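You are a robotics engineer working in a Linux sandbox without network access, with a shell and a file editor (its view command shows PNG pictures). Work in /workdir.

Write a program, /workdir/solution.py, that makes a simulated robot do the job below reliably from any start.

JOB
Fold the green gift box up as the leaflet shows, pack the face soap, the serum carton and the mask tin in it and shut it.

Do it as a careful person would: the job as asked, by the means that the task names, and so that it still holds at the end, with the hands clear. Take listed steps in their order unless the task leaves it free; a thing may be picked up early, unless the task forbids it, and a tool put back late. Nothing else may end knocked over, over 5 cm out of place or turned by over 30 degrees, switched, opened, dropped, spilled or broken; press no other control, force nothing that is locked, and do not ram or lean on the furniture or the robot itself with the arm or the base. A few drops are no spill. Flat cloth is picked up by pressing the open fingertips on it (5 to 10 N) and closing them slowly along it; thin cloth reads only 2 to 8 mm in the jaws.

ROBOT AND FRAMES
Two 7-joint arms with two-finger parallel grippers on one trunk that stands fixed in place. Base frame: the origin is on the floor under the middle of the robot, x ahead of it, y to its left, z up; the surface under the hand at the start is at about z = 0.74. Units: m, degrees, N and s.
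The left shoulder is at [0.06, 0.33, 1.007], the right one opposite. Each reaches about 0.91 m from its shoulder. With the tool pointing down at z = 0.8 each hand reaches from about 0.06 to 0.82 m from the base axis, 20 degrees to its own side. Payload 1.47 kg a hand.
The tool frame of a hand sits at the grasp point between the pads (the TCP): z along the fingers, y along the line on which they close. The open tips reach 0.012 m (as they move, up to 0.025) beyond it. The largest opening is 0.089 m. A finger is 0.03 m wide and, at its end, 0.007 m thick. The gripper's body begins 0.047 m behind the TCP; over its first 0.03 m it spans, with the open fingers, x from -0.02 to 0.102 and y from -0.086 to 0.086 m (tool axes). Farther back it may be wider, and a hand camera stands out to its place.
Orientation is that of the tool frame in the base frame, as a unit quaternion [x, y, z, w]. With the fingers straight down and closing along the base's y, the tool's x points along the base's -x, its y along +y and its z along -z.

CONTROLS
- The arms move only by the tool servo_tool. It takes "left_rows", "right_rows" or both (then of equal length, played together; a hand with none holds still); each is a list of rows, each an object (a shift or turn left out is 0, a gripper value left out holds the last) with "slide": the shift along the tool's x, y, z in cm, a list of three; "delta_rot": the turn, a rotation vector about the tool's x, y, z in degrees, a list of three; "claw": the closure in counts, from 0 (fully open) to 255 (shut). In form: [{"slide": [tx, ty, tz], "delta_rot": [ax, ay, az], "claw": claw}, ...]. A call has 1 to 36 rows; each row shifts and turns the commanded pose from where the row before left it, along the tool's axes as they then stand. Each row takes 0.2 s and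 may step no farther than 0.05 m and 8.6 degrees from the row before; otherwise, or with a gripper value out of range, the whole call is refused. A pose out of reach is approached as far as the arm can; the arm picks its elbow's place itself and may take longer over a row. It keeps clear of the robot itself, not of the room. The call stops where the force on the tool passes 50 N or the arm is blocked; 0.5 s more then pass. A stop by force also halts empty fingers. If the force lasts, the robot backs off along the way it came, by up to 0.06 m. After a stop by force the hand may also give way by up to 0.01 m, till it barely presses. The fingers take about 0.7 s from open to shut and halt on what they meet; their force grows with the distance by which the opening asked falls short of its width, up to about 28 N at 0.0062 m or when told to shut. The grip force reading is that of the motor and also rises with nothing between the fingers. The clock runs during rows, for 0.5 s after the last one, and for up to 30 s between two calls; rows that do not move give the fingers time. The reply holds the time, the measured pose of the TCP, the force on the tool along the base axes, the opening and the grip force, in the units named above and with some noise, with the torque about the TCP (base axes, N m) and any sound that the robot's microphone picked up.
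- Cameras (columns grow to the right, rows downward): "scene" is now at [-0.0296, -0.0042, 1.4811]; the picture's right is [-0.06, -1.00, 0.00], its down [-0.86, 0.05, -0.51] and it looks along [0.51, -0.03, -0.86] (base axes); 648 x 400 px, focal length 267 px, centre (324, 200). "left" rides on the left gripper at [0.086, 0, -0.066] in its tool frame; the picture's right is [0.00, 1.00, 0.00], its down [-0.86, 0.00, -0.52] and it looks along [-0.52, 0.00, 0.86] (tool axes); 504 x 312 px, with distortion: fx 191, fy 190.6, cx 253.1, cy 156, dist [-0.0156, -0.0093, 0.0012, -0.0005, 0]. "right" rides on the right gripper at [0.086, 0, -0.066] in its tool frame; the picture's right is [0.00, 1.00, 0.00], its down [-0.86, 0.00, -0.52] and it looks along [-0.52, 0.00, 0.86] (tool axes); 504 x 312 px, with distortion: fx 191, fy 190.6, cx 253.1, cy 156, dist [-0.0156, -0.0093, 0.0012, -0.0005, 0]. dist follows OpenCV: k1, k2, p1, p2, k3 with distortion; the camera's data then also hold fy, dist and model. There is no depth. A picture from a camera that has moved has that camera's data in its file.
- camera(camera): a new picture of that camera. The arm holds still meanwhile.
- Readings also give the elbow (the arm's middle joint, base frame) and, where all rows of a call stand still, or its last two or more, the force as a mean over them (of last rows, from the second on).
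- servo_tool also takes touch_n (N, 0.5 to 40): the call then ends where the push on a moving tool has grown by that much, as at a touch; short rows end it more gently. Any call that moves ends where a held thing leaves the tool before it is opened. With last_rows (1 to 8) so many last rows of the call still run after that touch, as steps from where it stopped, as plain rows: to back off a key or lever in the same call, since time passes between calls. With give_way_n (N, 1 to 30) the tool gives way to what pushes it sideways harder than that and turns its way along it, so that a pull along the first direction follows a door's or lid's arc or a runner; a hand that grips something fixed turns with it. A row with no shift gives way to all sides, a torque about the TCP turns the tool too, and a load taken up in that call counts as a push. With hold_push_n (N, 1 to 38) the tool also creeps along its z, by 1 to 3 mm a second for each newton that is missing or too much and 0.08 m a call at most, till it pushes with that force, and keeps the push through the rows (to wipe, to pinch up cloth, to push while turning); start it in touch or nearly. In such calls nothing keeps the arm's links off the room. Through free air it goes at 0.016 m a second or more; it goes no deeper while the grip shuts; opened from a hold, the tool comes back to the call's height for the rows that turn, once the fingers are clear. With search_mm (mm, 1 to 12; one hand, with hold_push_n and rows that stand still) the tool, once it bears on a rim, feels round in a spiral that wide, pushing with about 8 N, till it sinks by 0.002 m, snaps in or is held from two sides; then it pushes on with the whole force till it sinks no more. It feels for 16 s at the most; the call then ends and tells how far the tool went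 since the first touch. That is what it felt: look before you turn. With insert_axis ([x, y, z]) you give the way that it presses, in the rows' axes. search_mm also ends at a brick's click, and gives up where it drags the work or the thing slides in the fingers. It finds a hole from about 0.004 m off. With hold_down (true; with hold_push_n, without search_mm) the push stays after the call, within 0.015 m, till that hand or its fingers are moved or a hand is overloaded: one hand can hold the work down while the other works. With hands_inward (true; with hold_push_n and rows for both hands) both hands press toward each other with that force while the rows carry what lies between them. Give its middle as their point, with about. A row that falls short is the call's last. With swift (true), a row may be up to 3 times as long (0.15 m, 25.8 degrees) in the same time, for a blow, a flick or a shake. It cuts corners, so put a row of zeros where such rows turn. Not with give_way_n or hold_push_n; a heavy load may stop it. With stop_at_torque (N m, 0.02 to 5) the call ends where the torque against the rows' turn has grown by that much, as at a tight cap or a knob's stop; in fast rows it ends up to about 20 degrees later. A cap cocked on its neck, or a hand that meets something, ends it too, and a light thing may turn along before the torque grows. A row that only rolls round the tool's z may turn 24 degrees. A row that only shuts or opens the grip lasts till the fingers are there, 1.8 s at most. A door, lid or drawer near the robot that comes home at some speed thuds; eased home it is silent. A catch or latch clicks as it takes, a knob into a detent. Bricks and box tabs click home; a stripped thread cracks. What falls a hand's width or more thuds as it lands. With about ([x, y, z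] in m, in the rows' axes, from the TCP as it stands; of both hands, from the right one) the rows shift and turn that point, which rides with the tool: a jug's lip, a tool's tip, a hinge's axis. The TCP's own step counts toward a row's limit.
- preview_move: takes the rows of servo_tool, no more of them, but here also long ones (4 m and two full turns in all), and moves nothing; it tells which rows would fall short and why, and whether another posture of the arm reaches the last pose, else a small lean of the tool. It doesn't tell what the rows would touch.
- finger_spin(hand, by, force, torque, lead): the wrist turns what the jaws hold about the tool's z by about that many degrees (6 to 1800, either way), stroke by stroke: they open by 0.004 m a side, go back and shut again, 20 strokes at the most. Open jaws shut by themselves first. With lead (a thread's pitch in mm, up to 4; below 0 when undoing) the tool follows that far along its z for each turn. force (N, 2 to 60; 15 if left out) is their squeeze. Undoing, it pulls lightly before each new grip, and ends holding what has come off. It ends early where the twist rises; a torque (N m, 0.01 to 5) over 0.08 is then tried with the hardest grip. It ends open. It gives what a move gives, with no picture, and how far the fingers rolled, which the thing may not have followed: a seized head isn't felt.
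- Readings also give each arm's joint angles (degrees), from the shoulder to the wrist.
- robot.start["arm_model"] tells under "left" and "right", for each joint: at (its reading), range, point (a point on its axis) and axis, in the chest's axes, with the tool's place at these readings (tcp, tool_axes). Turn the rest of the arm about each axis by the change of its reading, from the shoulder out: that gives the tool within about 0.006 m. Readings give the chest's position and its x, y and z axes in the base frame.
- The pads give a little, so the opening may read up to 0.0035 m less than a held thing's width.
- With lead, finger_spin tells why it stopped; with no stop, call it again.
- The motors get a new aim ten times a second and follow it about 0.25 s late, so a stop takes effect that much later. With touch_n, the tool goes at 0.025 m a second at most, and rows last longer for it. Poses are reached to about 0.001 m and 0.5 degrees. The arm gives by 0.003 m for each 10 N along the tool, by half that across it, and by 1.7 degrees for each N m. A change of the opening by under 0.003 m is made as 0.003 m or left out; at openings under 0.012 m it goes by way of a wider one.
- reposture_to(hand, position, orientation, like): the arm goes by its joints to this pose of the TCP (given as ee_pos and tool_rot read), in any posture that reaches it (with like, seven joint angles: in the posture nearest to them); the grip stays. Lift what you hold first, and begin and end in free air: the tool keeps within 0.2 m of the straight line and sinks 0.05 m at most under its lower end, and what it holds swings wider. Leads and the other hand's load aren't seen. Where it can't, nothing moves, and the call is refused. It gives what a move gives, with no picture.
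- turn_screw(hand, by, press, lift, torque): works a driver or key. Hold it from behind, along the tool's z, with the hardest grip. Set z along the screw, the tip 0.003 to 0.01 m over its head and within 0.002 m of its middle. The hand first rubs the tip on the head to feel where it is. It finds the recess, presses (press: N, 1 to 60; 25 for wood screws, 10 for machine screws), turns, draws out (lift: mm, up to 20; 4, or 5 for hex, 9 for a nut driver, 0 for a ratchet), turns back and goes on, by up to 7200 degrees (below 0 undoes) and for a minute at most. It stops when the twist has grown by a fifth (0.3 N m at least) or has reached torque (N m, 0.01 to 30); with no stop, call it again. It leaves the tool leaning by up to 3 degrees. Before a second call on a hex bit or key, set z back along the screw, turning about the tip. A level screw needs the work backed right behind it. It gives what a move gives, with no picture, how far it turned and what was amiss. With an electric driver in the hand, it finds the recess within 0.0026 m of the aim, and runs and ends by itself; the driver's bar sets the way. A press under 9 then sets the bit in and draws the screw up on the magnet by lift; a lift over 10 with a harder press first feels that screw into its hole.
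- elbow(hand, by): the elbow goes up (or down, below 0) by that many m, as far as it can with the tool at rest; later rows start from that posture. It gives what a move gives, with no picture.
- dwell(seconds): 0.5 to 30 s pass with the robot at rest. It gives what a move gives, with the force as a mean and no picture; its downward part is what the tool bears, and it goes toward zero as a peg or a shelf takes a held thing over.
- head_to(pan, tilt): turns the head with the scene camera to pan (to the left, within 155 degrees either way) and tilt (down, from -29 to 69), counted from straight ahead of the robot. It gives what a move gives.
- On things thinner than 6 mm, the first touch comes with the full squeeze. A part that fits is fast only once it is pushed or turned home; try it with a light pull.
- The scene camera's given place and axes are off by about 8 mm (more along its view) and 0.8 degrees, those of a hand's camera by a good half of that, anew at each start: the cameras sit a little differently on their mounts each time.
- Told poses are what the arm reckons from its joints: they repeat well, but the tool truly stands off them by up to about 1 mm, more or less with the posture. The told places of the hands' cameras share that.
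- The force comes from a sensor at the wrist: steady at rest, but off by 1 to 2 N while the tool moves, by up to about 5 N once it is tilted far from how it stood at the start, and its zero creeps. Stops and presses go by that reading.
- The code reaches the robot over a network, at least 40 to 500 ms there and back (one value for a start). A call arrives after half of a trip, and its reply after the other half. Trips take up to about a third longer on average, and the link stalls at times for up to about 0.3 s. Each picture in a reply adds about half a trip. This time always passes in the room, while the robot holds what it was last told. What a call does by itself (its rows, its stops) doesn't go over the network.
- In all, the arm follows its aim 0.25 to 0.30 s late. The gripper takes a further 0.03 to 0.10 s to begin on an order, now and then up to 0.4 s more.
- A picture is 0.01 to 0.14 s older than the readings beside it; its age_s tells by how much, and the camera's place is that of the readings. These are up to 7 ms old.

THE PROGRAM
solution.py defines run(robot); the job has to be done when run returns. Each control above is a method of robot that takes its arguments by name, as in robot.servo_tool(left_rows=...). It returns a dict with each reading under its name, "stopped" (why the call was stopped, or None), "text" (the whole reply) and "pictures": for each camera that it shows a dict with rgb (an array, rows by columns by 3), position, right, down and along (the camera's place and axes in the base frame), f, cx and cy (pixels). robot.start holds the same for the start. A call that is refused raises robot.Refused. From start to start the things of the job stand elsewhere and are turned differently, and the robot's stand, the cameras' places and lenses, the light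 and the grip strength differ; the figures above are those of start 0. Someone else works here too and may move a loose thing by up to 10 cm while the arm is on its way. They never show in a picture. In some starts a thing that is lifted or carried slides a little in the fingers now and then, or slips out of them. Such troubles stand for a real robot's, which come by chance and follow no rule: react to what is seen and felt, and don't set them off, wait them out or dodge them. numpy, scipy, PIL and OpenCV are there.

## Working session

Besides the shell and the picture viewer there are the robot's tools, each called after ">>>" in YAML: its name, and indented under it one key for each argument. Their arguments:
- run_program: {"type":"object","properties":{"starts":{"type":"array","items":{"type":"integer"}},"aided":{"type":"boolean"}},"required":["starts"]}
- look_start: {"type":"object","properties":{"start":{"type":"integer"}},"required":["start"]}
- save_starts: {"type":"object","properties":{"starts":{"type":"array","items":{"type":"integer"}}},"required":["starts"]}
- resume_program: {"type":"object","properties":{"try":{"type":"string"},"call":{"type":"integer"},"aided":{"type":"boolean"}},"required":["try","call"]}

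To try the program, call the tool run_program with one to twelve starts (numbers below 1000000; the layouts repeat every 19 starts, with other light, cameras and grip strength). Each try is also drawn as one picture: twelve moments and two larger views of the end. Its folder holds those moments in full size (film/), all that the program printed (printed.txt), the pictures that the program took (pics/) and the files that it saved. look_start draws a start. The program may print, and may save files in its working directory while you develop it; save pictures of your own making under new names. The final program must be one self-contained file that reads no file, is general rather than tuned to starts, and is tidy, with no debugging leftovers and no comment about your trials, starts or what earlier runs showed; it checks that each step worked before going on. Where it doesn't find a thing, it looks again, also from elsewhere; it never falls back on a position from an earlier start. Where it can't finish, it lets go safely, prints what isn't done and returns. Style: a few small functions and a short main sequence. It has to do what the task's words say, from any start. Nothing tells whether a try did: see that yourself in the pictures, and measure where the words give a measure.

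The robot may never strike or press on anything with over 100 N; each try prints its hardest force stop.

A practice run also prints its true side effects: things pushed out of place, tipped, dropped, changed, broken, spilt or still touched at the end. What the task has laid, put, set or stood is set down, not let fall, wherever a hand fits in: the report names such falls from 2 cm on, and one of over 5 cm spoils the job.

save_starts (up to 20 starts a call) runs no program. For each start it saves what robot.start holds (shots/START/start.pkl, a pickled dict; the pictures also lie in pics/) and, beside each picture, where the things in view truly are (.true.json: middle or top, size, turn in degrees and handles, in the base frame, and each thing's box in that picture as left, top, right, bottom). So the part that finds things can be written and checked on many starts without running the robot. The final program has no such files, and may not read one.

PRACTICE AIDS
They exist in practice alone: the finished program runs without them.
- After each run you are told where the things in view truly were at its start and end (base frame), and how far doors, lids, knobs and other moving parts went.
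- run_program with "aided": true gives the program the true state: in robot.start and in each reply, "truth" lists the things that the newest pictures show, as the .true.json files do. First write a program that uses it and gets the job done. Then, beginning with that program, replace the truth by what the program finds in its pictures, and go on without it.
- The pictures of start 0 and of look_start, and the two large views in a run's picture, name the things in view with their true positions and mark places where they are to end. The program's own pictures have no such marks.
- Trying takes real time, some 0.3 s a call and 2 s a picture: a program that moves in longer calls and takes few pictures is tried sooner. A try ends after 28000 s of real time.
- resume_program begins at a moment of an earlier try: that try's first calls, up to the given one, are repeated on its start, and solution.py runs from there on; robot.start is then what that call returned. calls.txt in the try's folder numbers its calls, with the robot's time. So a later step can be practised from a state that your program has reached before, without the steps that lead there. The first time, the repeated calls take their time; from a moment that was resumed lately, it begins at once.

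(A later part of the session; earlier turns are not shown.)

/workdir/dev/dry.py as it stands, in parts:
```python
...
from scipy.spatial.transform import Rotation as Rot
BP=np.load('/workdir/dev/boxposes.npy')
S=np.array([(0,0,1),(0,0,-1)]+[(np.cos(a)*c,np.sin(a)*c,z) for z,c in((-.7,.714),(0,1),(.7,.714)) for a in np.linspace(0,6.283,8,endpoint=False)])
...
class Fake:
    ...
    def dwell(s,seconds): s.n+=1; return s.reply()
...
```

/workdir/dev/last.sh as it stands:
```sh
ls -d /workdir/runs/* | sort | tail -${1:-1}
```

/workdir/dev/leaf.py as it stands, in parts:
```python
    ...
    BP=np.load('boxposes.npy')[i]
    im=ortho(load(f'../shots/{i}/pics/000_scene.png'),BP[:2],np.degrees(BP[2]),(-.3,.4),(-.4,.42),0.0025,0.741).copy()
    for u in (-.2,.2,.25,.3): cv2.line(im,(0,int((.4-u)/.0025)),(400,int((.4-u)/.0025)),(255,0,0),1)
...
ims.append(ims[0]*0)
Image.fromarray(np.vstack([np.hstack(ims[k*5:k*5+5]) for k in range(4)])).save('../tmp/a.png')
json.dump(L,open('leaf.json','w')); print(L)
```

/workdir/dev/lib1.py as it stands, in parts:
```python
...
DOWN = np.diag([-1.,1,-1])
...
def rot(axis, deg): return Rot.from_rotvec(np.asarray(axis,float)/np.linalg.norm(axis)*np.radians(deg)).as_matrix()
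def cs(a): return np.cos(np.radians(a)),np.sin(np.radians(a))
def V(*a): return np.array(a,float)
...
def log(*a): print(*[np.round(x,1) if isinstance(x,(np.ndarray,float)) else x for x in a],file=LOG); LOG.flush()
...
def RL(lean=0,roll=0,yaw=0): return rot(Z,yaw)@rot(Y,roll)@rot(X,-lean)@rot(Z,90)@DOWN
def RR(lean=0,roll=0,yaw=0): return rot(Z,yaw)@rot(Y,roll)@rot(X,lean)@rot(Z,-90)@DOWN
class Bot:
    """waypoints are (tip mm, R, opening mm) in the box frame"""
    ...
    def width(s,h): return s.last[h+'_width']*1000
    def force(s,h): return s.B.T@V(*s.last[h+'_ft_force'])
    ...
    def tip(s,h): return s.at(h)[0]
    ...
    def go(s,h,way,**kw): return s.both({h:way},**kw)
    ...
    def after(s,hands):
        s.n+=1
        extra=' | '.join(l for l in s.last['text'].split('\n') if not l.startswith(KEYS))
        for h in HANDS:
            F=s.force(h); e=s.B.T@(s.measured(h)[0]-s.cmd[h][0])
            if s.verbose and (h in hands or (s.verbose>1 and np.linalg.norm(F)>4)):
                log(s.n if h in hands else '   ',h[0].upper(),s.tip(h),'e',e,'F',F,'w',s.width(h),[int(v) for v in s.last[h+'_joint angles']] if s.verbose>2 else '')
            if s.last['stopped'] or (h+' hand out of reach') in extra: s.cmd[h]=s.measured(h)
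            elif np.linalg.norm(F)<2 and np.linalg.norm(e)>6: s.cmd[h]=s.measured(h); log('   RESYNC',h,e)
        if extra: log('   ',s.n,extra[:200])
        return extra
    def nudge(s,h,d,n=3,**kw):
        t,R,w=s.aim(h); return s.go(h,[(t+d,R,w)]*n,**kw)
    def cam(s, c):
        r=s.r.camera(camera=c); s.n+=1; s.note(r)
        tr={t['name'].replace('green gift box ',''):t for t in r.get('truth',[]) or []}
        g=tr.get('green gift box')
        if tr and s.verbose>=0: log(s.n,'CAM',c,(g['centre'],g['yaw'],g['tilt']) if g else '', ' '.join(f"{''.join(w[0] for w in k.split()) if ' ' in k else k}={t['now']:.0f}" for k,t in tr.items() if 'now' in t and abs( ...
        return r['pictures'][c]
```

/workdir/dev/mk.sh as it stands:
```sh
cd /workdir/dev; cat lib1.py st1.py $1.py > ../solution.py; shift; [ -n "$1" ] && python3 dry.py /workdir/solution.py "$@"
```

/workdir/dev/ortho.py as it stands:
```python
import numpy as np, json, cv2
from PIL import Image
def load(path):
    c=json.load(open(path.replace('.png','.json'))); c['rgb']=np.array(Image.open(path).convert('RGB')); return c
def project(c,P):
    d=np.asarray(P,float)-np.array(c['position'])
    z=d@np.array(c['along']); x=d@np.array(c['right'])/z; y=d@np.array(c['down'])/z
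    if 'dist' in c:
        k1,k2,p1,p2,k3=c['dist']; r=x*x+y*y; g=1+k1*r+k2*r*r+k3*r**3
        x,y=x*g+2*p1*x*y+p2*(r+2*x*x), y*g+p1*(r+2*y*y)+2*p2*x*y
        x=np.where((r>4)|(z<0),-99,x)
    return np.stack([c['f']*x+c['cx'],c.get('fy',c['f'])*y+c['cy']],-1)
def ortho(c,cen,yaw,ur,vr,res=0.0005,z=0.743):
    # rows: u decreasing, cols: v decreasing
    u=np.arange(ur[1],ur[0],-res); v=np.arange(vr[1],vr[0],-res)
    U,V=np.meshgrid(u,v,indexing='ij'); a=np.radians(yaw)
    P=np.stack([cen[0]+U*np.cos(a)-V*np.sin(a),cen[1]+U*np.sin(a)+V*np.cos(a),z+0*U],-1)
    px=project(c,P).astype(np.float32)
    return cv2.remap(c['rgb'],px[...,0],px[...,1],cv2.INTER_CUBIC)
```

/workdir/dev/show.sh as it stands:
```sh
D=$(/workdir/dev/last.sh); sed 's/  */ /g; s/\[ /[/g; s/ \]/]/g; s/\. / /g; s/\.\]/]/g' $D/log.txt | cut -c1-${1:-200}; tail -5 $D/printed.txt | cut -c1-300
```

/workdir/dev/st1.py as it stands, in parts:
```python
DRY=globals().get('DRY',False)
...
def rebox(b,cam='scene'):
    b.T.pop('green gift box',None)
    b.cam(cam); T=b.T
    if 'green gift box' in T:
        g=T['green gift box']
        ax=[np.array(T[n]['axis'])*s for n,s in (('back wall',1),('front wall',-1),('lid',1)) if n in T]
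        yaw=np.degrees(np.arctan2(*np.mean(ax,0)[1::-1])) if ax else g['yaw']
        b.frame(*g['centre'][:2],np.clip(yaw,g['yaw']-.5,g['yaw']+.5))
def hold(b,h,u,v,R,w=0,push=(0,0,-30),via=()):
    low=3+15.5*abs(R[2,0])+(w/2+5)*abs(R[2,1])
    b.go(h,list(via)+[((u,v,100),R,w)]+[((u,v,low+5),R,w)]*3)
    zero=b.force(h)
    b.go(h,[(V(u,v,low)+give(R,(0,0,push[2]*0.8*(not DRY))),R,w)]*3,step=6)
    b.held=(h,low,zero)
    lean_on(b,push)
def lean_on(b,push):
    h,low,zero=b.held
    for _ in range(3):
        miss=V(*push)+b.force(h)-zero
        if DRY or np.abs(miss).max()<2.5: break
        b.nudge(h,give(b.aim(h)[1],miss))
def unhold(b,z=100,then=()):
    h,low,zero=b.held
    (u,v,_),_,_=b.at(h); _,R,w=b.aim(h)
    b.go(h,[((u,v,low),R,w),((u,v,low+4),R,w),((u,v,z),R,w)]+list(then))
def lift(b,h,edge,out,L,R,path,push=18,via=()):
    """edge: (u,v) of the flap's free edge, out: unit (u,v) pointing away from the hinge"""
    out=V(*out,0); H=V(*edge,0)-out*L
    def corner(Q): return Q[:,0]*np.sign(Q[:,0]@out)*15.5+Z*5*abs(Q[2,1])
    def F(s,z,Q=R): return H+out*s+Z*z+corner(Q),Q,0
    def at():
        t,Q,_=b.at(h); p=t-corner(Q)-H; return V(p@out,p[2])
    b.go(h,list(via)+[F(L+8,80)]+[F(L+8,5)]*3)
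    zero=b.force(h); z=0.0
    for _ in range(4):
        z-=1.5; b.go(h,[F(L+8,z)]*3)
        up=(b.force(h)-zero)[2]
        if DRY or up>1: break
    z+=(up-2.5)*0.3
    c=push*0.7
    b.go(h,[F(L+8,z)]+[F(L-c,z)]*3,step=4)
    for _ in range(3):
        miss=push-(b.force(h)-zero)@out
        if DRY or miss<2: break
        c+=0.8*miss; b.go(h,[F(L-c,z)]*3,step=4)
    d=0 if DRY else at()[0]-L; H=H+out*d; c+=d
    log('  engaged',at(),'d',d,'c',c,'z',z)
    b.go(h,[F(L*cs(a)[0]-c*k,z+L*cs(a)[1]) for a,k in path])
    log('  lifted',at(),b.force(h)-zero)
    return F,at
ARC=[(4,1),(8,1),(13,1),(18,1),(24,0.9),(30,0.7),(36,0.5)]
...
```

```bash
cd /workdir/dev
cp st1.py st1_ok034.py
cat > lay.py <<'E'
from ortho import *
BP=np.load('boxposes.npy'); out=[]
for i in range(19):
    c=load(f'../shots/{i}/pics/000_scene.png')
    im=ortho(c,(0,0),0,(0.05,0.95),(-0.55,0.75),res=0.0036,z=0.741).copy()
    def px(x,y): return (int((0.75-y)/.0036),int((0.95-x)/.0036))
    for y in (.33,-.33):
        cv2.circle(im,px(.06,y),int(.70/.0036),(255,0,0) if y>0 else (0,0,255),1); cv2.circle(im,px(.06,y),int(.2/.0036),(255,0,0) if y>0 else (0,0,255),1)
    cv2.putText(im,str(i),(5,20),0,.7,(255,255,0),2)
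    out.append(im)
out.append(out[0]*0)
Image.fromarray(np.vstack([np.hstack(out[k:k+4]) for k in range(0,20,4)])).save('../tmp/a.png')
E
python3 lay.py
```

```text
(no output)
```

View /workdir/tmp/a.png

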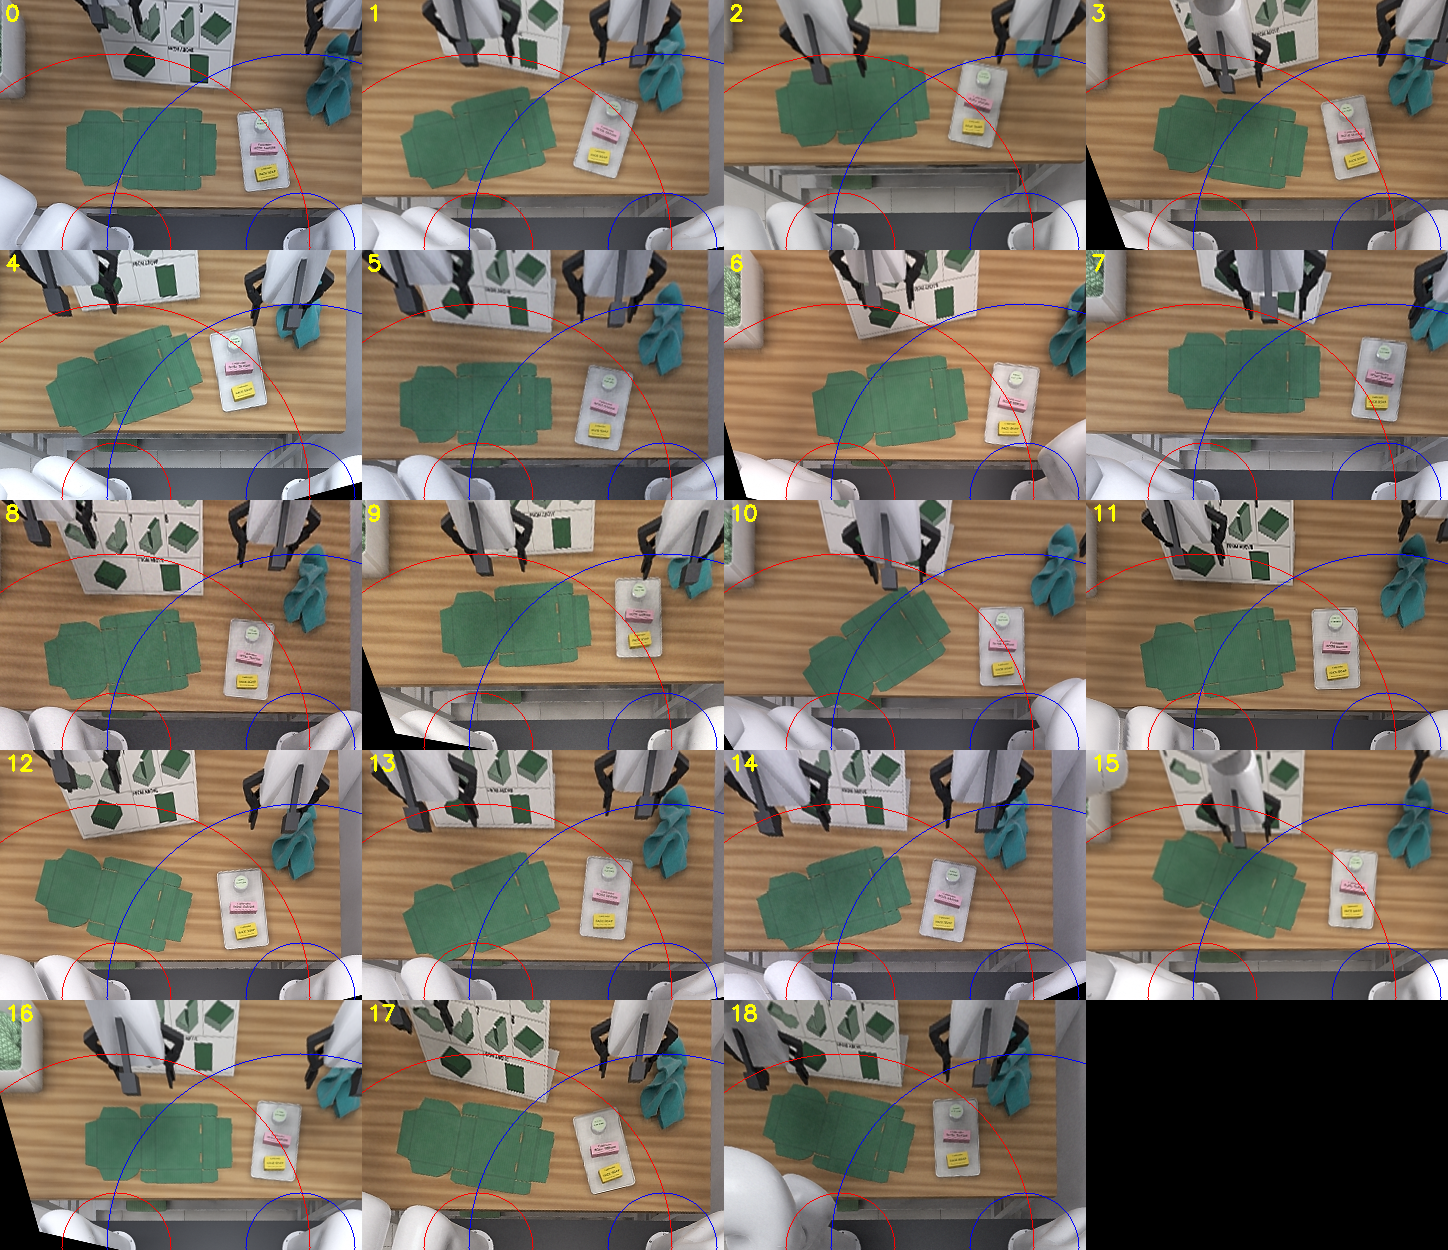

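```bash
cd /workdir/dev; cat >> st1.py <<'E'
def flap(b,h,edge,out,L,R,top,hold_s=0,via=()):
    F,at=lift(b,h,edge,out,L,R,ARC+[(44,0.4),(52,0.3),(60,0.2)],via=via)
    r=0.78*L
    def A(a): c,s=cs(a); return F(r*c+1.5*s,1.5+r*s-1.5*c)
    b.go(h,[A(a) for a in np.linspace(90,top,6)]+[A(top)]*2,step=10); log('  over',at(),b.force(h))
    if hold_s: b.r.dwell(seconds=hold_s); b.n+=1
    b.cam('scene')
    b.go(h,[A(top-25),F(0,L+6),F(10,L+50)],step=20)
    rebox(b)
E
cat > e21.py <<'E'
def run(robot):
    b = Bot(robot); rebox(b,'right'); b.verbose=0
    b.go('left',[((45,100,150),RL(20),0)])
    b.go('right',[((-35,-233,16),DOWN,0)],step=15)
    b.go('right',[((-35,-233,16),DOWN,30)]*3+[((-35,-233,100),DOWN,30),((-35,-233,120),DOWN,0)])
    rebox(b)
    hold(b,'left',10,255,RL(35),push=(-8,0,-33))
    flap(b,'right',(-136,215),(-1,0),44,rot(Y,4)@DOWN,155,via=[((-150,0,130),DOWN,0)])
    b.go('right',[((-100,-50,150),DOWN,0)])
    unhold(b,then=[((100,300,150),DOWN,0)])
    rebox(b)
    hold(b,'right',-15,205,RR(35),push=(8,0,-33),via=[((0,100,150),RR(20),0)])
    flap(b,'left',(136,255),(1,0),44,rot(Y,-4)@DOWN,155)
    lean_on(b,(0,8,-33))
    flap(b,'left',(0,346),(0,1),45,RL(-4),160,hold_s=2,via=[((60,360,110),RL(0),0)])
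    b.go('left',[((0,400,120),RL(10),0)])
    unhold(b,then=[((0,0,150),RR(20),0)])
    rebox(b)
E
sed -i 's/^def run(robot):\n    b = Bot/&/' e21.py; sh mk.sh e21; sed -n 110,114p ../runs/034_start0/calls.txt
```

```text
110 217.6 s servo_tool
111 218.9 s servo_tool
112 219.1 s camera
113 221.3 s servo_tool
114 221.5 s camera
```

>>> resume_program:
  try: "034_start0"
  call: 112
  aided: true

```text
start 0: the program ran to its end; ended at 311 s after 49 calls; force stops 3, the hardest at 65 N; side effects: none; picture: runs/035_start0/film.png
truly, at the start (base frame, m): green gift box middle [0.404, 0.169, 0.741], turned 0.0 degrees; face soap middle [0.313, -0.203, 0.754], turned -78.0 degrees; green gift box inside top [0.404, 0.171, 0.743], turned 0.0 degrees; serum carton middle [0.398, -0.194, 0.755], turned -89.0 degrees; mask tin middle [0.482, -0.184, 0.754], turned -84.0 degrees; gift box leaflet middle [0.73, 0.128, 0.873], turned -95.0 degrees; green gift box right side middle [0.526, 0.168, 0.741], turned to 0.0 degrees (shut 90.0, open 0.0); green gift box right back ear middle [0.527, 0.28, 0.741], turned to 0.0 degrees (shut 90.0, open 0.0); green gift box right front ear middle [0.525, 0.056, 0.741], turned to -0.0 degrees (shut 90.0, open 0.0); green gift box back wall middle [0.405, 0.281, 0.741], turned to -0.0 degrees (shut 90.0, open 0.0); white goods tray middle [0.398, -0.194, 0.745], turned -84.0 degrees; green gift box right lid wing middle [0.518, 0.391, 0.741], turned to 0.0 degrees (shut 90.0, open 0.0); green gift box front wall middle [0.403, 0.057, 0.741], turned to -0.0 degrees (shut 90.0, open 0.0); green gift box lid middle [0.406, 0.388, 0.741], turned to 0.0 degrees (shut 90.0, open 0.0); green gift box wall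 top middle [0.403, 0.028, 0.741], turned to -0.0 degrees (shut 90.0, open 0.0); towel middle [0.622, -0.438, 0.761], its own corners [[0.533, -0.406, 0.743], [0.656, -0.481, 0.743], [0.767, -0.458, 0.743], [0.54, -0.37, 0.743]], 26% lying open
truly, at the end (base frame, m): green gift box middle [0.407, 0.024, 0.741], turned 1.0 degrees; serum carton middle [0.398, -0.194, 0.755], turned -89.0 degrees; mask tin middle [0.482, -0.184, 0.754], turned -84.0 degrees; green gift box lid middle [0.405, 0.243, 0.741], turned to -0.0 degrees (shut 90.0, open 0.0); green gift box left lid wing middle [0.293, 0.245, 0.746], turned to 14.4 degrees (shut 90.0, open 0.0); green gift box lid flap middle [0.404, 0.325, 0.763], turned to 88.8 degrees (shut 90.0, open 0.0); green gift box back wall middle [0.406, 0.136, 0.741], turned to 0.0 degrees (shut 90.0, open 0.0); green gift box left back ear middle [0.338, 0.106, 0.768], turned to 89.8 degrees (shut 90.0, open 0.0); green gift box right lid wing middle [0.516, 0.248, 0.747], turned to 17.3 degrees (shut 90.0, open 0.0); green gift box right back ear middle [0.475, 0.109, 0.768], turned to 87.4 degrees (shut 90.0, open 0.0); green gift box left side middle [0.31, 0.023, 0.767], turned to 88.9 degrees (shut 90.0, open 0.0); green gift box right side middle [0.504, 0.025, 0.767], turned to 88.9 degrees (shut 90.0, open 0.0); green gift box left front ear middle [0.34, -0.06, 0.768], turned to 89.6 degrees (shut 90.0, open 0.0); green gift box front wall middle [0.408, -0.063, 0.767], turned to 89.5 degrees (shut 90.0, open 0.0); green gift box right front ear middle [0.476, -0.059, 0.768], turned to 89.6 degrees (shut 90.0, open 0.0); gift box leaflet middle [0.73, 0.128, 0.873], turned -95.0 degrees
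truly, parts that move: green gift box right side turns from 90 (shut) to 0 (open) degrees: 0 at the start, 0 to 88.9 on the way, 88.9 at the end; green gift box right back ear turns from 90 (shut) to 0 (open) degrees: 0 at the start, 0 to 87.6 on the way, 87.4 at the end; green gift box right front ear turns from 90 (shut) to 0 (open) degrees: -0 at the start, -0 to 90 on the way, 89.6 at the end; green gift box back wall turns from 90 (shut) to 0 (open) degrees: -0 at the start, -1.8 to 0.3 on the way, 0 at the end; green gift box right lid wing turns from 90 (shut) to 0 (open) degrees: 0 at the start, 0 to 17.3 on the way, 17.3 at the end; green gift box front wall turns from 90 (shut) to 0 (open) degrees: -0 at the start, -0 to 90.6 on the way, 89.5 at the end; green gift box lid turns from 90 (shut) to 0 (open) degrees: 0 at the start, -0.3 to 0.1 on the way, -0 at the end; green gift box wall top turns from 90 (shut) to 0 (open) degrees: -0 at the start, -0 to 82 on the way, 80 at the end
```

```bash
cd /workdir/dev; sh show.sh | sed 's/[lr][bf]e=[0-9]* *//g; s/\b\(wt\|iw\|fw\|ls\|rs\)=[0-9]* *//g'
```

```text
1 CAM right ([0.405, 0.17, 0.742], 0.0, 0) 
5 CAM scene ([0.408, 0.021, 0.742], 0.0, 0) 
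 engaged [44 -0.3] d -1.0 c 13.3 z -0.8
 lifted [19 36.5] [0.3 0 -0.4]
 over [-30.6 16.4] [-0 0.3 -0.2]
16 CAM scene ([0.408, 0.021, 0.742], 0.0, 0) llw=14 
18 CAM scene ([0.408, 0.021, 0.742], 0.0, 0) llw=14 
21 CAM scene ([0.407, 0.022, 0.742], 0.0, 0) 
 engaged [44 1.5] d -2.7 c 9.9 z -1.8
 lifted [19.5 36.2] [0.2 -0.4 -0.4]
 over [-31 17.8] [-0.2 0.1 0.2]
32 CAM scene ([0.409, 0.022, 0.742], 0.0, 0) rlw=17 llw=14 
34 CAM scene ([0.409, 0.022, 0.742], 0.0, 0) llw=14 rlw=17 
 engaged [45 -0.2] d -2.0 c 10.6 z -0.7
 lifted [25.7 36.2] [2.6 9.8 -4.6]
 over [-31.7 15.8] [1 2.8 3]
44 CAM scene ([0.41, 0.017, 0.742], 0.0, 0) lf=155 llw=14 rlw=17 
 45 stopped in row 6 (left hand): the force on the tool passed its limit at 55 N (the readings are from after the stop) (hand on the other arm); the commanded pose is now the measured one
46 CAM scene ([0.407, 0.024, 0.741], 1.0, 0) lf=89 llw=14 rlw=17 
 47 stopped in row 4 (right hand): the force on the tool passed its limit at 62 N (the readings are from after the stop) (hand on the other arm); the commanded pose is now the measured one
 48 stopped in row 8 (right hand): the force on the tool passed its limit at 65 N (the readings are from after the stop) (hand on the other arm); the commanded pose is now the measured one
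49 CAM scene ([0.407, 0.024, 0.741], 1.0, 0) llw=14 lf=89 rlw=17 
```

```bash
cd /workdir/dev; python3 - <<'E'
s=open('st1.py').read()
a=s.index("def flap(")
s=s[:a]+'''def flap(b,h,edge,out,L,R,top,hold_s=0,via=(),away=0):
    """R: upright hand with its narrow side to the flap; away: lean about the push direction"""
    o=V(*out,0); ax=np.cross(Z,o)
    F,at=lift(b,h,edge,out,L,rot(ax,-4)@R,ARC,via=via)
    def Q(roll,k=1): return rot(ax,roll)@rot(X,away*k)@R
    r=0.78*L
    def A(a): c,s=cs(a); return F(r*c+1.5*s,1.5+r*s-1.5*c,Q(15))
    b.go(h,[F(0.39*L,0.68*L,Q(8,0.5)),F(0,0.73*L,Q(15))],step=8)
    b.go(h,[A(a) for a in np.linspace(105,top,5)]+[A(top)]*2,step=10); log('  over',at(),b.force(h))
    if hold_s: b.r.dwell(seconds=hold_s); b.n+=1
    b.cam('scene')
    b.go(h,[A(top-25),F(0,L+6,Q(15)),F(10,L+50,Q(15))],step=20)
    rebox(b)
'''
s=s.replace("""    b.T.pop('green gift box',None)
""","""    if DRY and b.n: return
    b.T.pop('green gift box',None)
""")
open('st1.py','w').write(s)
E
cat > e21.py <<'E'
def run(robot):
    b = Bot(robot); rebox(b,'right'); b.verbose=0
    b.go('left',[((45,100,150),RL(20),0)])
    b.go('right',[((-35,-233,16),DOWN,0)],step=15)
    b.go('right',[((-35,-233,16),DOWN,30)]*3+[((-35,-233,100),DOWN,30),((-35,-233,120),DOWN,0)])
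    b.c=b.c-b.B[:,1]*150
    rebox(b)
    hold(b,'left',10,255,RL(35),push=(-8,0,-33))
    flap(b,'right',(-136,215),(-1,0),44,DOWN,150,via=[((-150,0,130),DOWN,0)],away=20)
    b.go('right',[((-100,-50,150),DOWN,0)])
    unhold(b,then=[((100,300,150),DOWN,0)])
    rebox(b)
    hold(b,'right',-25,205,rot(X,35)@DOWN,push=(8,0,-33),via=[((0,100,150),rot(X,20)@DOWN,0)])
    flap(b,'left',(136,255),(1,0),44,DOWN,150,away=-20)
    lean_on(b,(0,8,-33))
    flap(b,'left',(15,346),(0,1),45,RL(0),160,hold_s=2,via=[((60,360,110),RL(0),0)])
    b.go('left',[((0,400,120),RL(10),0)])
    unhold(b,then=[((0,0,150),RR(20),0)])
    rebox(b)
E
sh mk.sh e21 0
```

```text
0 relbow-pole 5 @7,8,9,10,11,12; Lcam-Rbody 10 @32
```

>>> resume_program:
  try: "034_start0"
  call: 112
  aided: true

```text
start 0: the program ran to its end; ended at 313 s after 52 calls; force stops 0; side effects: none; picture: runs/036_start0/film.png
truly, at the start (base frame, m): green gift box middle [0.404, 0.169, 0.741], turned 0.0 degrees; face soap middle [0.313, -0.203, 0.754], turned -78.0 degrees; green gift box inside top [0.404, 0.171, 0.743], turned 0.0 degrees; serum carton middle [0.398, -0.194, 0.755], turned -89.0 degrees; mask tin middle [0.482, -0.184, 0.754], turned -84.0 degrees; gift box leaflet middle [0.73, 0.128, 0.873], turned -95.0 degrees; green gift box right side middle [0.526, 0.168, 0.741], turned to 0.0 degrees (shut 90.0, open 0.0); green gift box right back ear middle [0.527, 0.28, 0.741], turned to 0.0 degrees (shut 90.0, open 0.0); green gift box right front ear middle [0.525, 0.056, 0.741], turned to -0.0 degrees (shut 90.0, open 0.0); green gift box back wall middle [0.405, 0.281, 0.741], turned to -0.0 degrees (shut 90.0, open 0.0); white goods tray middle [0.398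, -0.194, 0.745], turned -84.0 degrees; green gift box right lid wing middle [0.518, 0.391, 0.741], turned to 0.0 degrees (shut 90.0, open 0.0); green gift box front wall middle [0.403, 0.057, 0.741], turned to -0.0 degrees (shut 90.0, open 0.0); green gift box lid middle [0.406, 0.388, 0.741], turned to 0.0 degrees (shut 90.0, open 0.0); green gift box wall top middle [0.403, 0.028, 0.741], turned to -0.0 degrees (shut 90.0, open 0.0); towel middle [0.622, -0.438, 0.761], its own corners [[0.533, -0.406, 0.743], [0.656, -0.481, 0.743], [0.767, -0.458, 0.743], [0.54, -0.37, 0.743]], 26% lying open
truly, at the end (base frame, m): green gift box middle [0.406, 0.021, 0.742], turned 0.0 degrees; face soap middle [0.313, -0.203, 0.754], turned -78.0 degrees; green gift box inside top [0.406, 0.023, 0.743], turned 0.0 degrees; serum carton middle [0.398, -0.194, 0.755], turned -89.0 degrees; mask tin middle [0.482, -0.184, 0.754], turned -84.0 degrees; green gift box wall top middle [0.406, -0.063, 0.793], turned to 80.1 degrees (shut 90.0, open 0.0); green gift box lid flap middle [0.405, 0.321, 0.763], turned to 91.2 degrees (shut 90.0, open 0.0); green gift box inner wall middle [0.406, -0.059, 0.769], turned to 98.9 degrees (shut 90.0, open 0.0); green gift box front wall middle [0.406, -0.066, 0.767], turned to 89.5 degrees (shut 90.0, open 0.0); green gift box left side middle [0.309, 0.021, 0.767], turned to 88.9 degrees (shut 90.0, open 0.0); green gift box right side middle [0.503, 0.021, 0.767], turned to 88.9 degrees (shut 90.0, open 0.0); green gift box left back ear middle [0.337, 0.104, 0.768], turned to 89.8 degrees (shut 90.0, open 0.0); green gift box right back ear middle [0.474, 0.106, 0.768], turned to 87.4 degrees (shut 90.0, open 0.0); green gift box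 back wall middle [0.406, 0.133, 0.742], turned to -0.1 degrees (shut 90.0, open 0.0); green gift box lid middle [0.405, 0.24, 0.741], turned to 0.0 degrees (shut 90.0, open 0.0); green gift box right lid wing middle [0.516, 0.244, 0.747], turned to 14.8 degrees (shut 90.0, open 0.0)
truly, parts that move: green gift box right side turns from 90 (shut) to 0 (open) degrees: 0 at the start, 0 to 88.9 on the way, 88.9 at the end; green gift box right back ear turns from 90 (shut) to 0 (open) degrees: 0 at the start, 0 to 87.5 on the way, 87.4 at the end; green gift box right front ear turns from 90 (shut) to 0 (open) degrees: -0 at the start, -0 to -0 on the way, -0 at the end; green gift box back wall turns from 90 (shut) to 0 (open) degrees: -0 at the start, -0.1 to -0 on the way, -0.1 at the end; green gift box right lid wing turns from 90 (shut) to 0 (open) degrees: 0 at the start, 0 to 36.5 on the way, 14.8 at the end; green gift box front wall turns from 90 (shut) to 0 (open) degrees: -0 at the start, -0 to 89.7 on the way, 89.5 at the end; green gift box lid turns from 90 (shut) to 0 (open) degrees: 0 at the start, 0 to 0.2 on the way, 0 at the end; green gift box wall top turns from 90 (shut) to 0 (open) degrees: -0 at the start, -0 to 81.8 on the way, 80.1 at the end
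```

```bash
cd /workdir/dev; sh show.sh | sed 's/[lr][bf]e=[0-9]* *//g; s/\b\(wt\|iw\|fw\|ls\|rs\)=[0-9]* *//g'
```

```text
1 CAM right ([0.405, 0.17, 0.742], 0.0, 0) 
5 CAM scene ([0.407, 0.02, 0.741], 0.0, 0) 
 engaged [44 -0.3] d -0.4 c 14.0 z -1.2
 lifted [39 20.2] [-11.3 -0.8 0.2]
 over [-28.8 19.2] [-0.3 0.5 -1]
18 CAM scene ([0.407, 0.021, 0.742], 0.0, 0) llw=9 
20 CAM scene ([0.407, 0.021, 0.742], 0.0, 0) llw=9 
23 CAM scene ([0.406, 0.021, 0.742], 0.0, 0) 
 engaged [44 1.6] d -2.8 c 9.8 z -1.6
 lifted [35.3 25.9] [8.8 1.5 1.7]
 over [-29.3 20.1] [-0.5 0.1 -0.2]
34 CAM scene ([0.407, 0.022, 0.742], 1.0, 0) rlw=15 llw=9 
36 CAM scene ([0.407, 0.022, 0.742], 1.0, 0) llw=9 rlw=15 
 engaged [45 0.2] d -2.4 c 10.2 z 0.4
 lifted [35.9 26.8] [-0.1 7.4 1.2]
 over [-31.6 14.8] [0.2 2.4 2.2]
47 CAM scene ([0.406, 0.021, 0.742], 0.0, 0) lf=160 llw=9 rlw=15 
49 CAM scene ([0.406, 0.022, 0.742], 0.0, 0) llw=9 lf=91 rlw=15 
52 CAM scene ([0.406, 0.021, 0.742], 0.0, 0) lf=91 
```

```bash
cd /workdir/dev; python3 - <<'E'
s=open('st1.py').read()
s=s.replace("""    b.go(h,[F(L*cs(a)[0]-c*k,z+L*cs(a)[1]) for a,k in path])
    log('  lifted',at(),b.force(h)-zero)
""","""    def arc(a,k,low=0): return F(L*cs(a)[0]-c*k,z+L*cs(a)[1]-low)
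    b.go(h,[arc(a,k) for a,k in ((4,1),(8,1),(13,1),(18,1),(24,0.9),(30,0.8),(35,0.7))])
    log('  lifted',at(),b.force(h)-zero)
    b.go(h,[arc(25,0.5),arc(15,0),F(L+3,6),F(L+3,1.5)],step=8)
    if b.verbose: b.cam('scene')
    m=L*cs(10)[1]-1.5+z
    b.go(h,[arc(10,1,m)]*2+[arc(a,k,m) for a,k in ((15,1),(20,1),(26,0.9),(32,0.8),(38,0.6),(45,0.4))],step=6)
    log('  lifted',at(),b.force(h)-zero)
""")
a=s.index("def flap(")
s=s[:a]+'''def flap(b,h,edge,out,L,R,top,hold_s=0,via=(),away=0):
    """R: upright hand with its narrow side to the flap; away: lean about the push direction"""
    o=V(*out,0); ax=np.cross(Z,o)
    F,at=lift(b,h,edge,out,L,rot(ax,-4)@R,ARC,via=via)
    def Q(roll,k=1): return rot(ax,roll)@rot(X,away*k)@R
    r=0.78*L
    def A(a): c,s=cs(a); return F(r*c+1.5*s,1.5+r*s-1.5*c,Q(10))
    b.go(h,[F(0.45*L,0.63*L,Q(4,0.3)),F(0,0.73*L,Q(10))],step=8)
    b.go(h,[A(a) for a in np.linspace(105,top,5)]+[A(top)]*2,step=10); log('  over',at(),b.force(h))
    if hold_s: b.r.dwell(seconds=hold_s); b.n+=1
    b.cam('scene')
    b.go(h,[A(top-25),F(0,L+6,Q(10)),F(10,L+50,Q(10))],step=20)
    rebox(b)
'''
open('st1.py','w').write(s)
s=open('e21.py').read()
s=s.replace("    hold(b,'left',10,255,RL(35),push=(-8,0,-33))\n","    hold(b,'left',10,255,RL(35),push=(-8,0,-33)); b.verbose=0.5\n")
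open('e21.py','w').write(s)
s=open('lib1.py').read()
s=s.replace("if s.verbose and (h in hands","if s.verbose>=1 and (h in hands")
open('lib1.py','w').write(s)
E
sh mk.sh e21 0
```

```text
0 relbow-pole 2 @7,8,9,10,11,13,14; Lcam-Rbody 0 @41,44
```

>>> resume_program:
  try: "034_start0"
  call: 112
  aided: true

```text
start 0: the program ran to its end; ended at 334 s after 64 calls; force stops 1, the hardest at 50 N; side effects: none; picture: runs/037_start0/film.png
truly, at the start (base frame, m): green gift box middle [0.404, 0.169, 0.741], turned 0.0 degrees; face soap middle [0.313, -0.203, 0.754], turned -78.0 degrees; green gift box inside top [0.404, 0.171, 0.743], turned 0.0 degrees; serum carton middle [0.398, -0.194, 0.755], turned -89.0 degrees; mask tin middle [0.482, -0.184, 0.754], turned -84.0 degrees; gift box leaflet middle [0.73, 0.128, 0.873], turned -95.0 degrees; green gift box right side middle [0.526, 0.168, 0.741], turned to 0.0 degrees (shut 90.0, open 0.0); green gift box right back ear middle [0.527, 0.28, 0.741], turned to 0.0 degrees (shut 90.0, open 0.0); green gift box right front ear middle [0.525, 0.056, 0.741], turned to -0.0 degrees (shut 90.0, open 0.0); green gift box back wall middle [0.405, 0.281, 0.741], turned to -0.0 degrees (shut 90.0, open 0.0); white goods tray middle [0.398, -0.194, 0.745], turned -84.0 degrees; green gift box right lid wing middle [0.518, 0.391, 0.741], turned to 0.0 degrees (shut 90.0, open 0.0); green gift box front wall middle [0.403, 0.057, 0.741], turned to -0.0 degrees (shut 90.0, open 0.0); green gift box lid middle [0.406, 0.388, 0.741], turned to 0.0 degrees (shut 90.0, open 0.0); green gift box wall top middle [0.403, 0.028, 0.741], turned to -0.0 degrees (shut 90.0, open 0.0); towel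 middle [0.622, -0.438, 0.761], its own corners [[0.533, -0.406, 0.743], [0.656, -0.481, 0.743], [0.767, -0.458, 0.743], [0.54, -0.37, 0.743]], 26% lying open
truly, at the end (base frame, m): green gift box middle [0.389, -0.015, 0.742], turned -3.0 degrees; face soap middle [0.313, -0.204, 0.754], turned -79.0 degrees; green gift box inside top [0.39, -0.013, 0.743], turned -3.0 degrees; serum carton middle [0.398, -0.197, 0.755], turned -90.0 degrees; mask tin middle [0.482, -0.188, 0.754], turned -84.0 degrees; green gift box wall top middle [0.385, -0.098, 0.793], turned to 80.0 degrees (shut 90.0, open 0.0); green gift box inner wall middle [0.385, -0.095, 0.769], turned to 99.1 degrees (shut 90.0, open 0.0); green gift box lid flap middle [0.406, 0.306, 0.742], turned to 0.0 degrees (shut 90.0, open 0.0); green gift box front wall middle [0.385, -0.102, 0.767], turned to 89.5 degrees (shut 90.0, open 0.0); green gift box right side middle [0.486, -0.02, 0.767], turned to 88.8 degrees (shut 90.0, open 0.0); green gift box left side middle [0.293, -0.01, 0.767], turned to 88.9 degrees (shut 90.0, open 0.0); green gift box left back ear middle [0.325, 0.072, 0.768], turned to 89.8 degrees (shut 90.0, open 0.0); green gift box right back ear middle [0.462, 0.066, 0.768], turned to 87.4 degrees (shut 90.0, open 0.0); green gift box back wall middle [0.395, 0.097, 0.742], turned to -0.0 degrees (shut 90.0, open 0.0); green gift box lid middle [0.4, 0.204, 0.741], turned to 0.0 degrees (shut 90.0, open 0.0); green gift box left lid wing middle [0.304, 0.212, 0.761], turned to 75.8 degrees (shut 90.0, open 0.0)
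truly, parts that move: green gift box right side turns from 90 (shut) to 0 (open) degrees: 0 at the start, 0 to 88.9 on the way, 88.8 at the end; green gift box right back ear turns from 90 (shut) to 0 (open) degrees: 0 at the start, 0 to 87.5 on the way, 87.4 at the end; green gift box right front ear turns from 90 (shut) to 0 (open) degrees: -0 at the start, -0 to -0 on the way, -0 at the end; green gift box back wall turns from 90 (shut) to 0 (open) degrees: -0 at the start, -0.1 to -0 on the way, -0 at the end; green gift box right lid wing turns from 90 (shut) to 0 (open) degrees: 0 at the start, 0 to 145.6 on the way, 76.1 at the end; green gift box front wall turns from 90 (shut) to 0 (open) degrees: -0 at the start, -0 to 89.8 on the way, 89.5 at the end; green gift box lid turns from 90 (shut) to 0 (open) degrees: 0 at the start, 0 to 0.2 on the way, 0 at the end; green gift box wall top turns from 90 (shut) to 0 (open) degrees: -0 at the start, -0 to 81.8 on the way, 80 at the end
```

```bash
cd /workdir/dev; sh show.sh | sed 's/[lr][bf]e=[0-9]* *//g; s/\b\(wt\|iw\|fw\|ls\|rs\)=[0-9]* *//g'
```

```text
1 CAM right ([0.405, 0.17, 0.742], 0.0, 0) 
5 CAM scene ([0.408, 0.02, 0.741], 0.0, 0) 
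 engaged [44 -0.5] d -0.2 c 14.2 z -1.4
 lifted [38.4 20.3] [-13.7 -1.7 1.3]
16 CAM scene ([0.407, 0.021, 0.742], 0.0, 0) 
 lifted [33.4 22.1] [-8.6 -3.2 1.3]
 over [-25.4 20.5] [-3.9 -0 1]
20 CAM scene ([0.407, 0.021, 0.742], 0.0, 0) llw=145 
22 CAM scene ([0.407, 0.021, 0.742], 0.0, 0) llw=76 
25 CAM scene ([0.407, 0.021, 0.742], 0.0, 0) 
 engaged [44 1.5] d -2.2 c 10.4 z -1.5
 lifted [35.1 26.3] [11.4 2.9 2.8]
36 CAM scene ([0.409, 0.022, 0.742], 1.0, 0) rlw=14 llw=76 
 lifted [29.3 24.5] [4.8 -1 -1.5]
 over [-27.2 20.9] [3.5 -1.2 2.4]
40 CAM scene ([0.409, 0.022, 0.742], 1.0, 0) rlw=146 llw=76 
42 CAM scene ([0.409, 0.022, 0.742], 1.0, 0) llw=76 rlw=76 
 46 stopped in row 3 (left hand): the force on the tool passed its limit at 50 N (the readings are from after the stop); the commanded pose is now the measured one
 engaged [45 -0.2] d -38.1 c 4.8 z -0.8
 lifted [34 24.1] [0.1 -0 -0.6]
54 CAM scene ([0.389, -0.014, 0.742], -3.0, 0) llw=76 rlw=76 
 lifted [30.8 24] [0.1 -0.1 -0.5]
 over [-31.5 14.1] [-0.2 0 0]
59 CAM scene ([0.389, -0.015, 0.742], -3.0, 0) llw=76 rlw=76 
61 CAM scene ([0.389, -0.015, 0.742], -3.0, 0) llw=76 rlw=76 
64 CAM scene ([0.389, -0.015, 0.742], -3.0, 0) 
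```

```bash
cd /workdir/dev; python3 - <<'E'
s=open('st1.py').read()
s=s.replace("via=(),away=0):","via=(),away=0,roll=10):").replace("Q(10)","Q(roll)")
open('st1.py','w').write(s)
s=open('e21.py').read()
s=s.replace("160,hold_s=2,via=[((60,360,110),RL(0),0)])","165,hold_s=2,roll=22,via=[((100,370,110),DOWN,0),((40,380,110),RL(0),0)])")
s=s.replace("; b.verbose=0.5","")
open('e21.py','w').write(s)
E
sh mk.sh e21 0
```

```text
0 relbow-pole 2 @7,8,9,10,11,12,13
```

>>> resume_program:
  try: "034_start0"
  call: 112
  aided: true

```text
start 0: the program ran to its end; ended at 328 s after 58 calls; force stops 0; side effects: none; picture: runs/038_start0/film.png
truly, at the start (base frame, m): green gift box middle [0.404, 0.169, 0.741], turned 0.0 degrees; face soap middle [0.313, -0.203, 0.754], turned -78.0 degrees; green gift box inside top [0.404, 0.171, 0.743], turned 0.0 degrees; serum carton middle [0.398, -0.194, 0.755], turned -89.0 degrees; mask tin middle [0.482, -0.184, 0.754], turned -84.0 degrees; gift box leaflet middle [0.73, 0.128, 0.873], turned -95.0 degrees; green gift box right side middle [0.526, 0.168, 0.741], turned to 0.0 degrees (shut 90.0, open 0.0); green gift box right back ear middle [0.527, 0.28, 0.741], turned to 0.0 degrees (shut 90.0, open 0.0); green gift box right front ear middle [0.525, 0.056, 0.741], turned to -0.0 degrees (shut 90.0, open 0.0); green gift box back wall middle [0.405, 0.281, 0.741], turned to -0.0 degrees (shut 90.0, open 0.0); white goods tray middle [0.398, -0.194, 0.745], turned -84.0 degrees; green gift box right lid wing middle [0.518, 0.391, 0.741], turned to 0.0 degrees (shut 90.0, open 0.0); green gift box front wall middle [0.403, 0.057, 0.741], turned to -0.0 degrees (shut 90.0, open 0.0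); green gift box lid middle [0.406, 0.388, 0.741], turned to 0.0 degrees (shut 90.0, open 0.0); green gift box wall top middle [0.403, 0.028, 0.741], turned to -0.0 degrees (shut 90.0, open 0.0); towel middle [0.622, -0.438, 0.761], its own corners [[0.533, -0.406, 0.743], [0.656, -0.481, 0.743], [0.767, -0.458, 0.743], [0.54, -0.37, 0.743]], 26% lying open
truly, at the end (base frame, m): green gift box middle [0.407, 0.023, 0.742], turned 1.0 degrees; face soap middle [0.313, -0.203, 0.754], turned -78.0 degrees; green gift box inside top [0.407, 0.024, 0.743], turned 1.0 degrees; serum carton middle [0.398, -0.194, 0.755], turned -89.0 degrees; mask tin middle [0.482, -0.184, 0.754], turned -84.0 degrees; green gift box wall top middle [0.409, -0.061, 0.793], turned to 80.0 degrees (shut 90.0, open 0.0); green gift box lid flap middle [0.403, 0.323, 0.763], turned to 91.1 degrees (shut 90.0, open 0.0); green gift box inner wall middle [0.409, -0.057, 0.769], turned to 99.1 degrees (shut 90.0, open 0.0); green gift box front wall middle [0.409, -0.064, 0.767], turned to 89.5 degrees (shut 90.0, open 0.0); green gift box left side middle [0.31, 0.021, 0.767], turned to 88.9 degrees (shut 90.0, open 0.0); green gift box right side middle [0.504, 0.024, 0.767], turned to 88.9 degrees (shut 90.0, open 0.0); green gift box left back ear middle [0.338, 0.105, 0.768], turned to 89.8 degrees (shut 90.0, open 0.0); green gift box right back ear middle [0.475, 0.108, 0.768], turned to 87.4 degrees (shut 90.0, open 0.0); green gift box back wall middle [0.406, 0.135, 0.742], turned to -0.1 degrees (shut 90.0, open 0.0); green gift box lid middle [0.404, 0.242, 0.741], turned to 0.0 degrees (shut 90.0, open 0.0); green gift box right lid wing middle [0.501, 0.247, 0.761], turned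 to 76.0 degrees (shut 90.0, open 0.0)
truly, parts that move: green gift box right side turns from 90 (shut) to 0 (open) degrees: 0 at the start, 0 to 88.9 on the way, 88.9 at the end; green gift box right back ear turns from 90 (shut) to 0 (open) degrees: 0 at the start, 0 to 87.5 on the way, 87.4 at the end; green gift box right front ear turns from 90 (shut) to 0 (open) degrees: -0 at the start, -0 to -0 on the way, -0 at the end; green gift box back wall turns from 90 (shut) to 0 (open) degrees: -0 at the start, -0.1 to -0 on the way, -0.1 at the end; green gift box right lid wing turns from 90 (shut) to 0 (open) degrees: 0 at the start, 0 to 144.3 on the way, 76 at the end; green gift box front wall turns from 90 (shut) to 0 (open) degrees: -0 at the start, -0 to 89.7 on the way, 89.5 at the end; green gift box lid turns from 90 (shut) to 0 (open) degrees: 0 at the start, 0 to 0.2 on the way, 0 at the end; green gift box wall top turns from 90 (shut) to 0 (open) degrees: -0 at the start, -0 to 81.8 on the way, 80 at the end
```

```bash
cd /workdir/dev; sh show.sh | sed 's/[lr][bf]e=[0-9]* *//g; s/\b\(wt\|iw\|fw\|ls\|rs\)=[0-9]* *//g'
```

```text
1 CAM right ([0.405, 0.17, 0.742], 0.0, 0) 
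5 CAM scene ([0.407, 0.021, 0.741], 0.0, 0) 
 engaged [44 -0.5] d -0.4 c 13.9 z -1.5
 lifted [39.4 19.3] [-14 -1 1.4]
 lifted [32.9 23] [-8.8 -2.9 2]
 over [-26.5 20.6] [-3.1 0.8 0.9]
20 CAM scene ([0.407, 0.022, 0.742], 0.0, 0) llw=147 
22 CAM scene ([0.407, 0.022, 0.742], 0.0, 0) llw=78 
25 CAM scene ([0.406, 0.022, 0.742], 0.0, 0) 
 engaged [44 2] d -2.5 c 10.1 z -1.6
 lifted [34.7 26.4] [10.6 1.4 1.4]
 lifted [28.5 24.9] [4.5 -0.8 -1.6]
 over [-27 21.7] [2 1 2.9]
38 CAM scene ([0.408, 0.023, 0.742], 1.0, 0) rlw=144 llw=78 
40 CAM scene ([0.408, 0.023, 0.742], 1.0, 0) llw=78 rlw=76 
 engaged [45 -0.3] d -2.3 c 10.3 z 0.4
 lifted [36.3 25.8] [-0.7 12 4.6]
 lifted [29.3 23.9] [-0.4 3.8 -0.9]
 over [-30.7 15.1] [-2.6 5.3 11.7]
53 CAM scene ([0.407, 0.023, 0.742], 1.0, 0) lf=159 llw=78 rlw=76 
55 CAM scene ([0.407, 0.023, 0.742], 1.0, 0) llw=78 lf=91 rlw=76 
58 CAM scene ([0.407, 0.023, 0.742], 1.0, 0) lf=91 
```

```bash
cd /workdir/dev
cat >> st1.py <<'E'
def polar(H,r,a,u=0): c,s=cs(a); return V(u,H[0]+r*c,H[1]+r*s)
def raise_lid(b):
    H=(86.6,1.5)
    b.go('left',[((0,301,110),DOWN,40),((0,301,18),DOWN,40)]+[((0,301,18),DOWN,0)]*4); log('tuck w',b.width('left'))
    def G(a,w=0,r=215): return polar(H,r,a+4.4),rot(X,0.8*a)@DOWN,w
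    b.go('left',[G(a) for a in (8,16,24,32,40,48,50,50,50,50,50,40,32,26)]); b.cam('scene')
    b.go('left',[G(26,30)]*3+[G(42,30)]); b.cam('scene')
    def P(p,lean): R=RL(lean); return p-R[:,0]*15.5,R,0
    b.go('left',[((0,370,170),RL(20),0),P(V(0,345,30),45)])
    b.go('left',[P(polar(H,204,a),np.interp(a,[45,90],[45,25])) for a in range(8,91,8)]+[P(V(0,65,200),25)]); b.cam('scene'); log(b.force('left'))
    b.go('left',[P(V(0,45,195),25)]); b.r.dwell(seconds=3); b.n+=1; b.cam('scene'); log(b.force('left'))
    b.go('left',[P(polar(H,200,a),25) for a in (90,75,60,45)]+[P(V(0,290,170),25)]); b.cam('scene')
def shut(b):
    H=(86.6,1.5); K=(86.6,52.4)
    def P(p,lean): R=rot(X,-lean)@DOWN; return p+R[:,1]*5,R,0
    b.go('left',[P(V(0,300,170),60),P(polar(H,190,38),60)])
    b.go('left',[P(polar(H,190,a),np.interp(a,[50,90],[60,40])) for a in range(46,91,11)]); b.cam('scene')
    def L(e): return P(polar(K,np.interp(e,[20,90],[140,135]),180-e)+V(0,1.5*cs(e)[1],1.5*cs(e)[0]),np.interp(e,[20,90],[20,40]))
    for es in ((80,70,60),(50,40)):
        b.go('left',[L(e) for e in es],step=15); b.cam('scene'); log(b.force('left'))
    Q=rot(X,50)@DOWN
    unhold(b,z=70,then=[((0,-110,70),Q,0)])
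    b.go('left',[L(30),L(24),L(19)],step=10); b.cam('scene'); log(b.force('left'))
    b.go('right',[((0,-74,67),Q,0)],step=10); b.cam('scene'); log(b.force('right'))
    b.go('left',[L(15),L(11)],step=5); b.cam('scene'); log(b.force('left'))
    b.go('right',[((0,-130,90),Q,0)])
    b.go('left',[L(6),L(0)],step=5); b.cam('scene'); log(b.force('left'))
    b.nudge('left',V(0,0,-4)); b.cam('scene'); log(b.force('left'))
    b.r.dwell(seconds=10); b.n+=1
    b.nudge('left',V(0,0,60)); b.cam('scene')
    b.go('left',[((0,250,200),DOWN,0)]); b.r.dwell(seconds=10); b.cam('scene')
E
cat > e22.py <<'E'
def run(robot):
    b = Bot(robot); rebox(b); b.verbose=0
    if DRY: b.c=b.c-b.B[:,1]*150; b.go('left',[((0,400,120),DOWN,0)]); b.go('right',[((0,0,150),RR(20),0)])
    hold(b,'right',0,0,RR(35),push=(0,0,-20))
    raise_lid(b)
    unhold(b)
    rebox(b)
    Q=rot(X,35)@DOWN
    b.go('right',[((0,-84,110),Q,0),((0,-81,62),Q,0)]+[((0,-81,51),Q,0)]*3,step=10); b.held=('right',58,np.zeros(3)); log(b.tip('right'),b.force('right'))
    shut(b)
E
sh mk.sh e22 0; tail -1 ../runs/038_start0/calls.txt
```

```text
0 Llink-Rlink 12 @33
170 328.1 s camera
```

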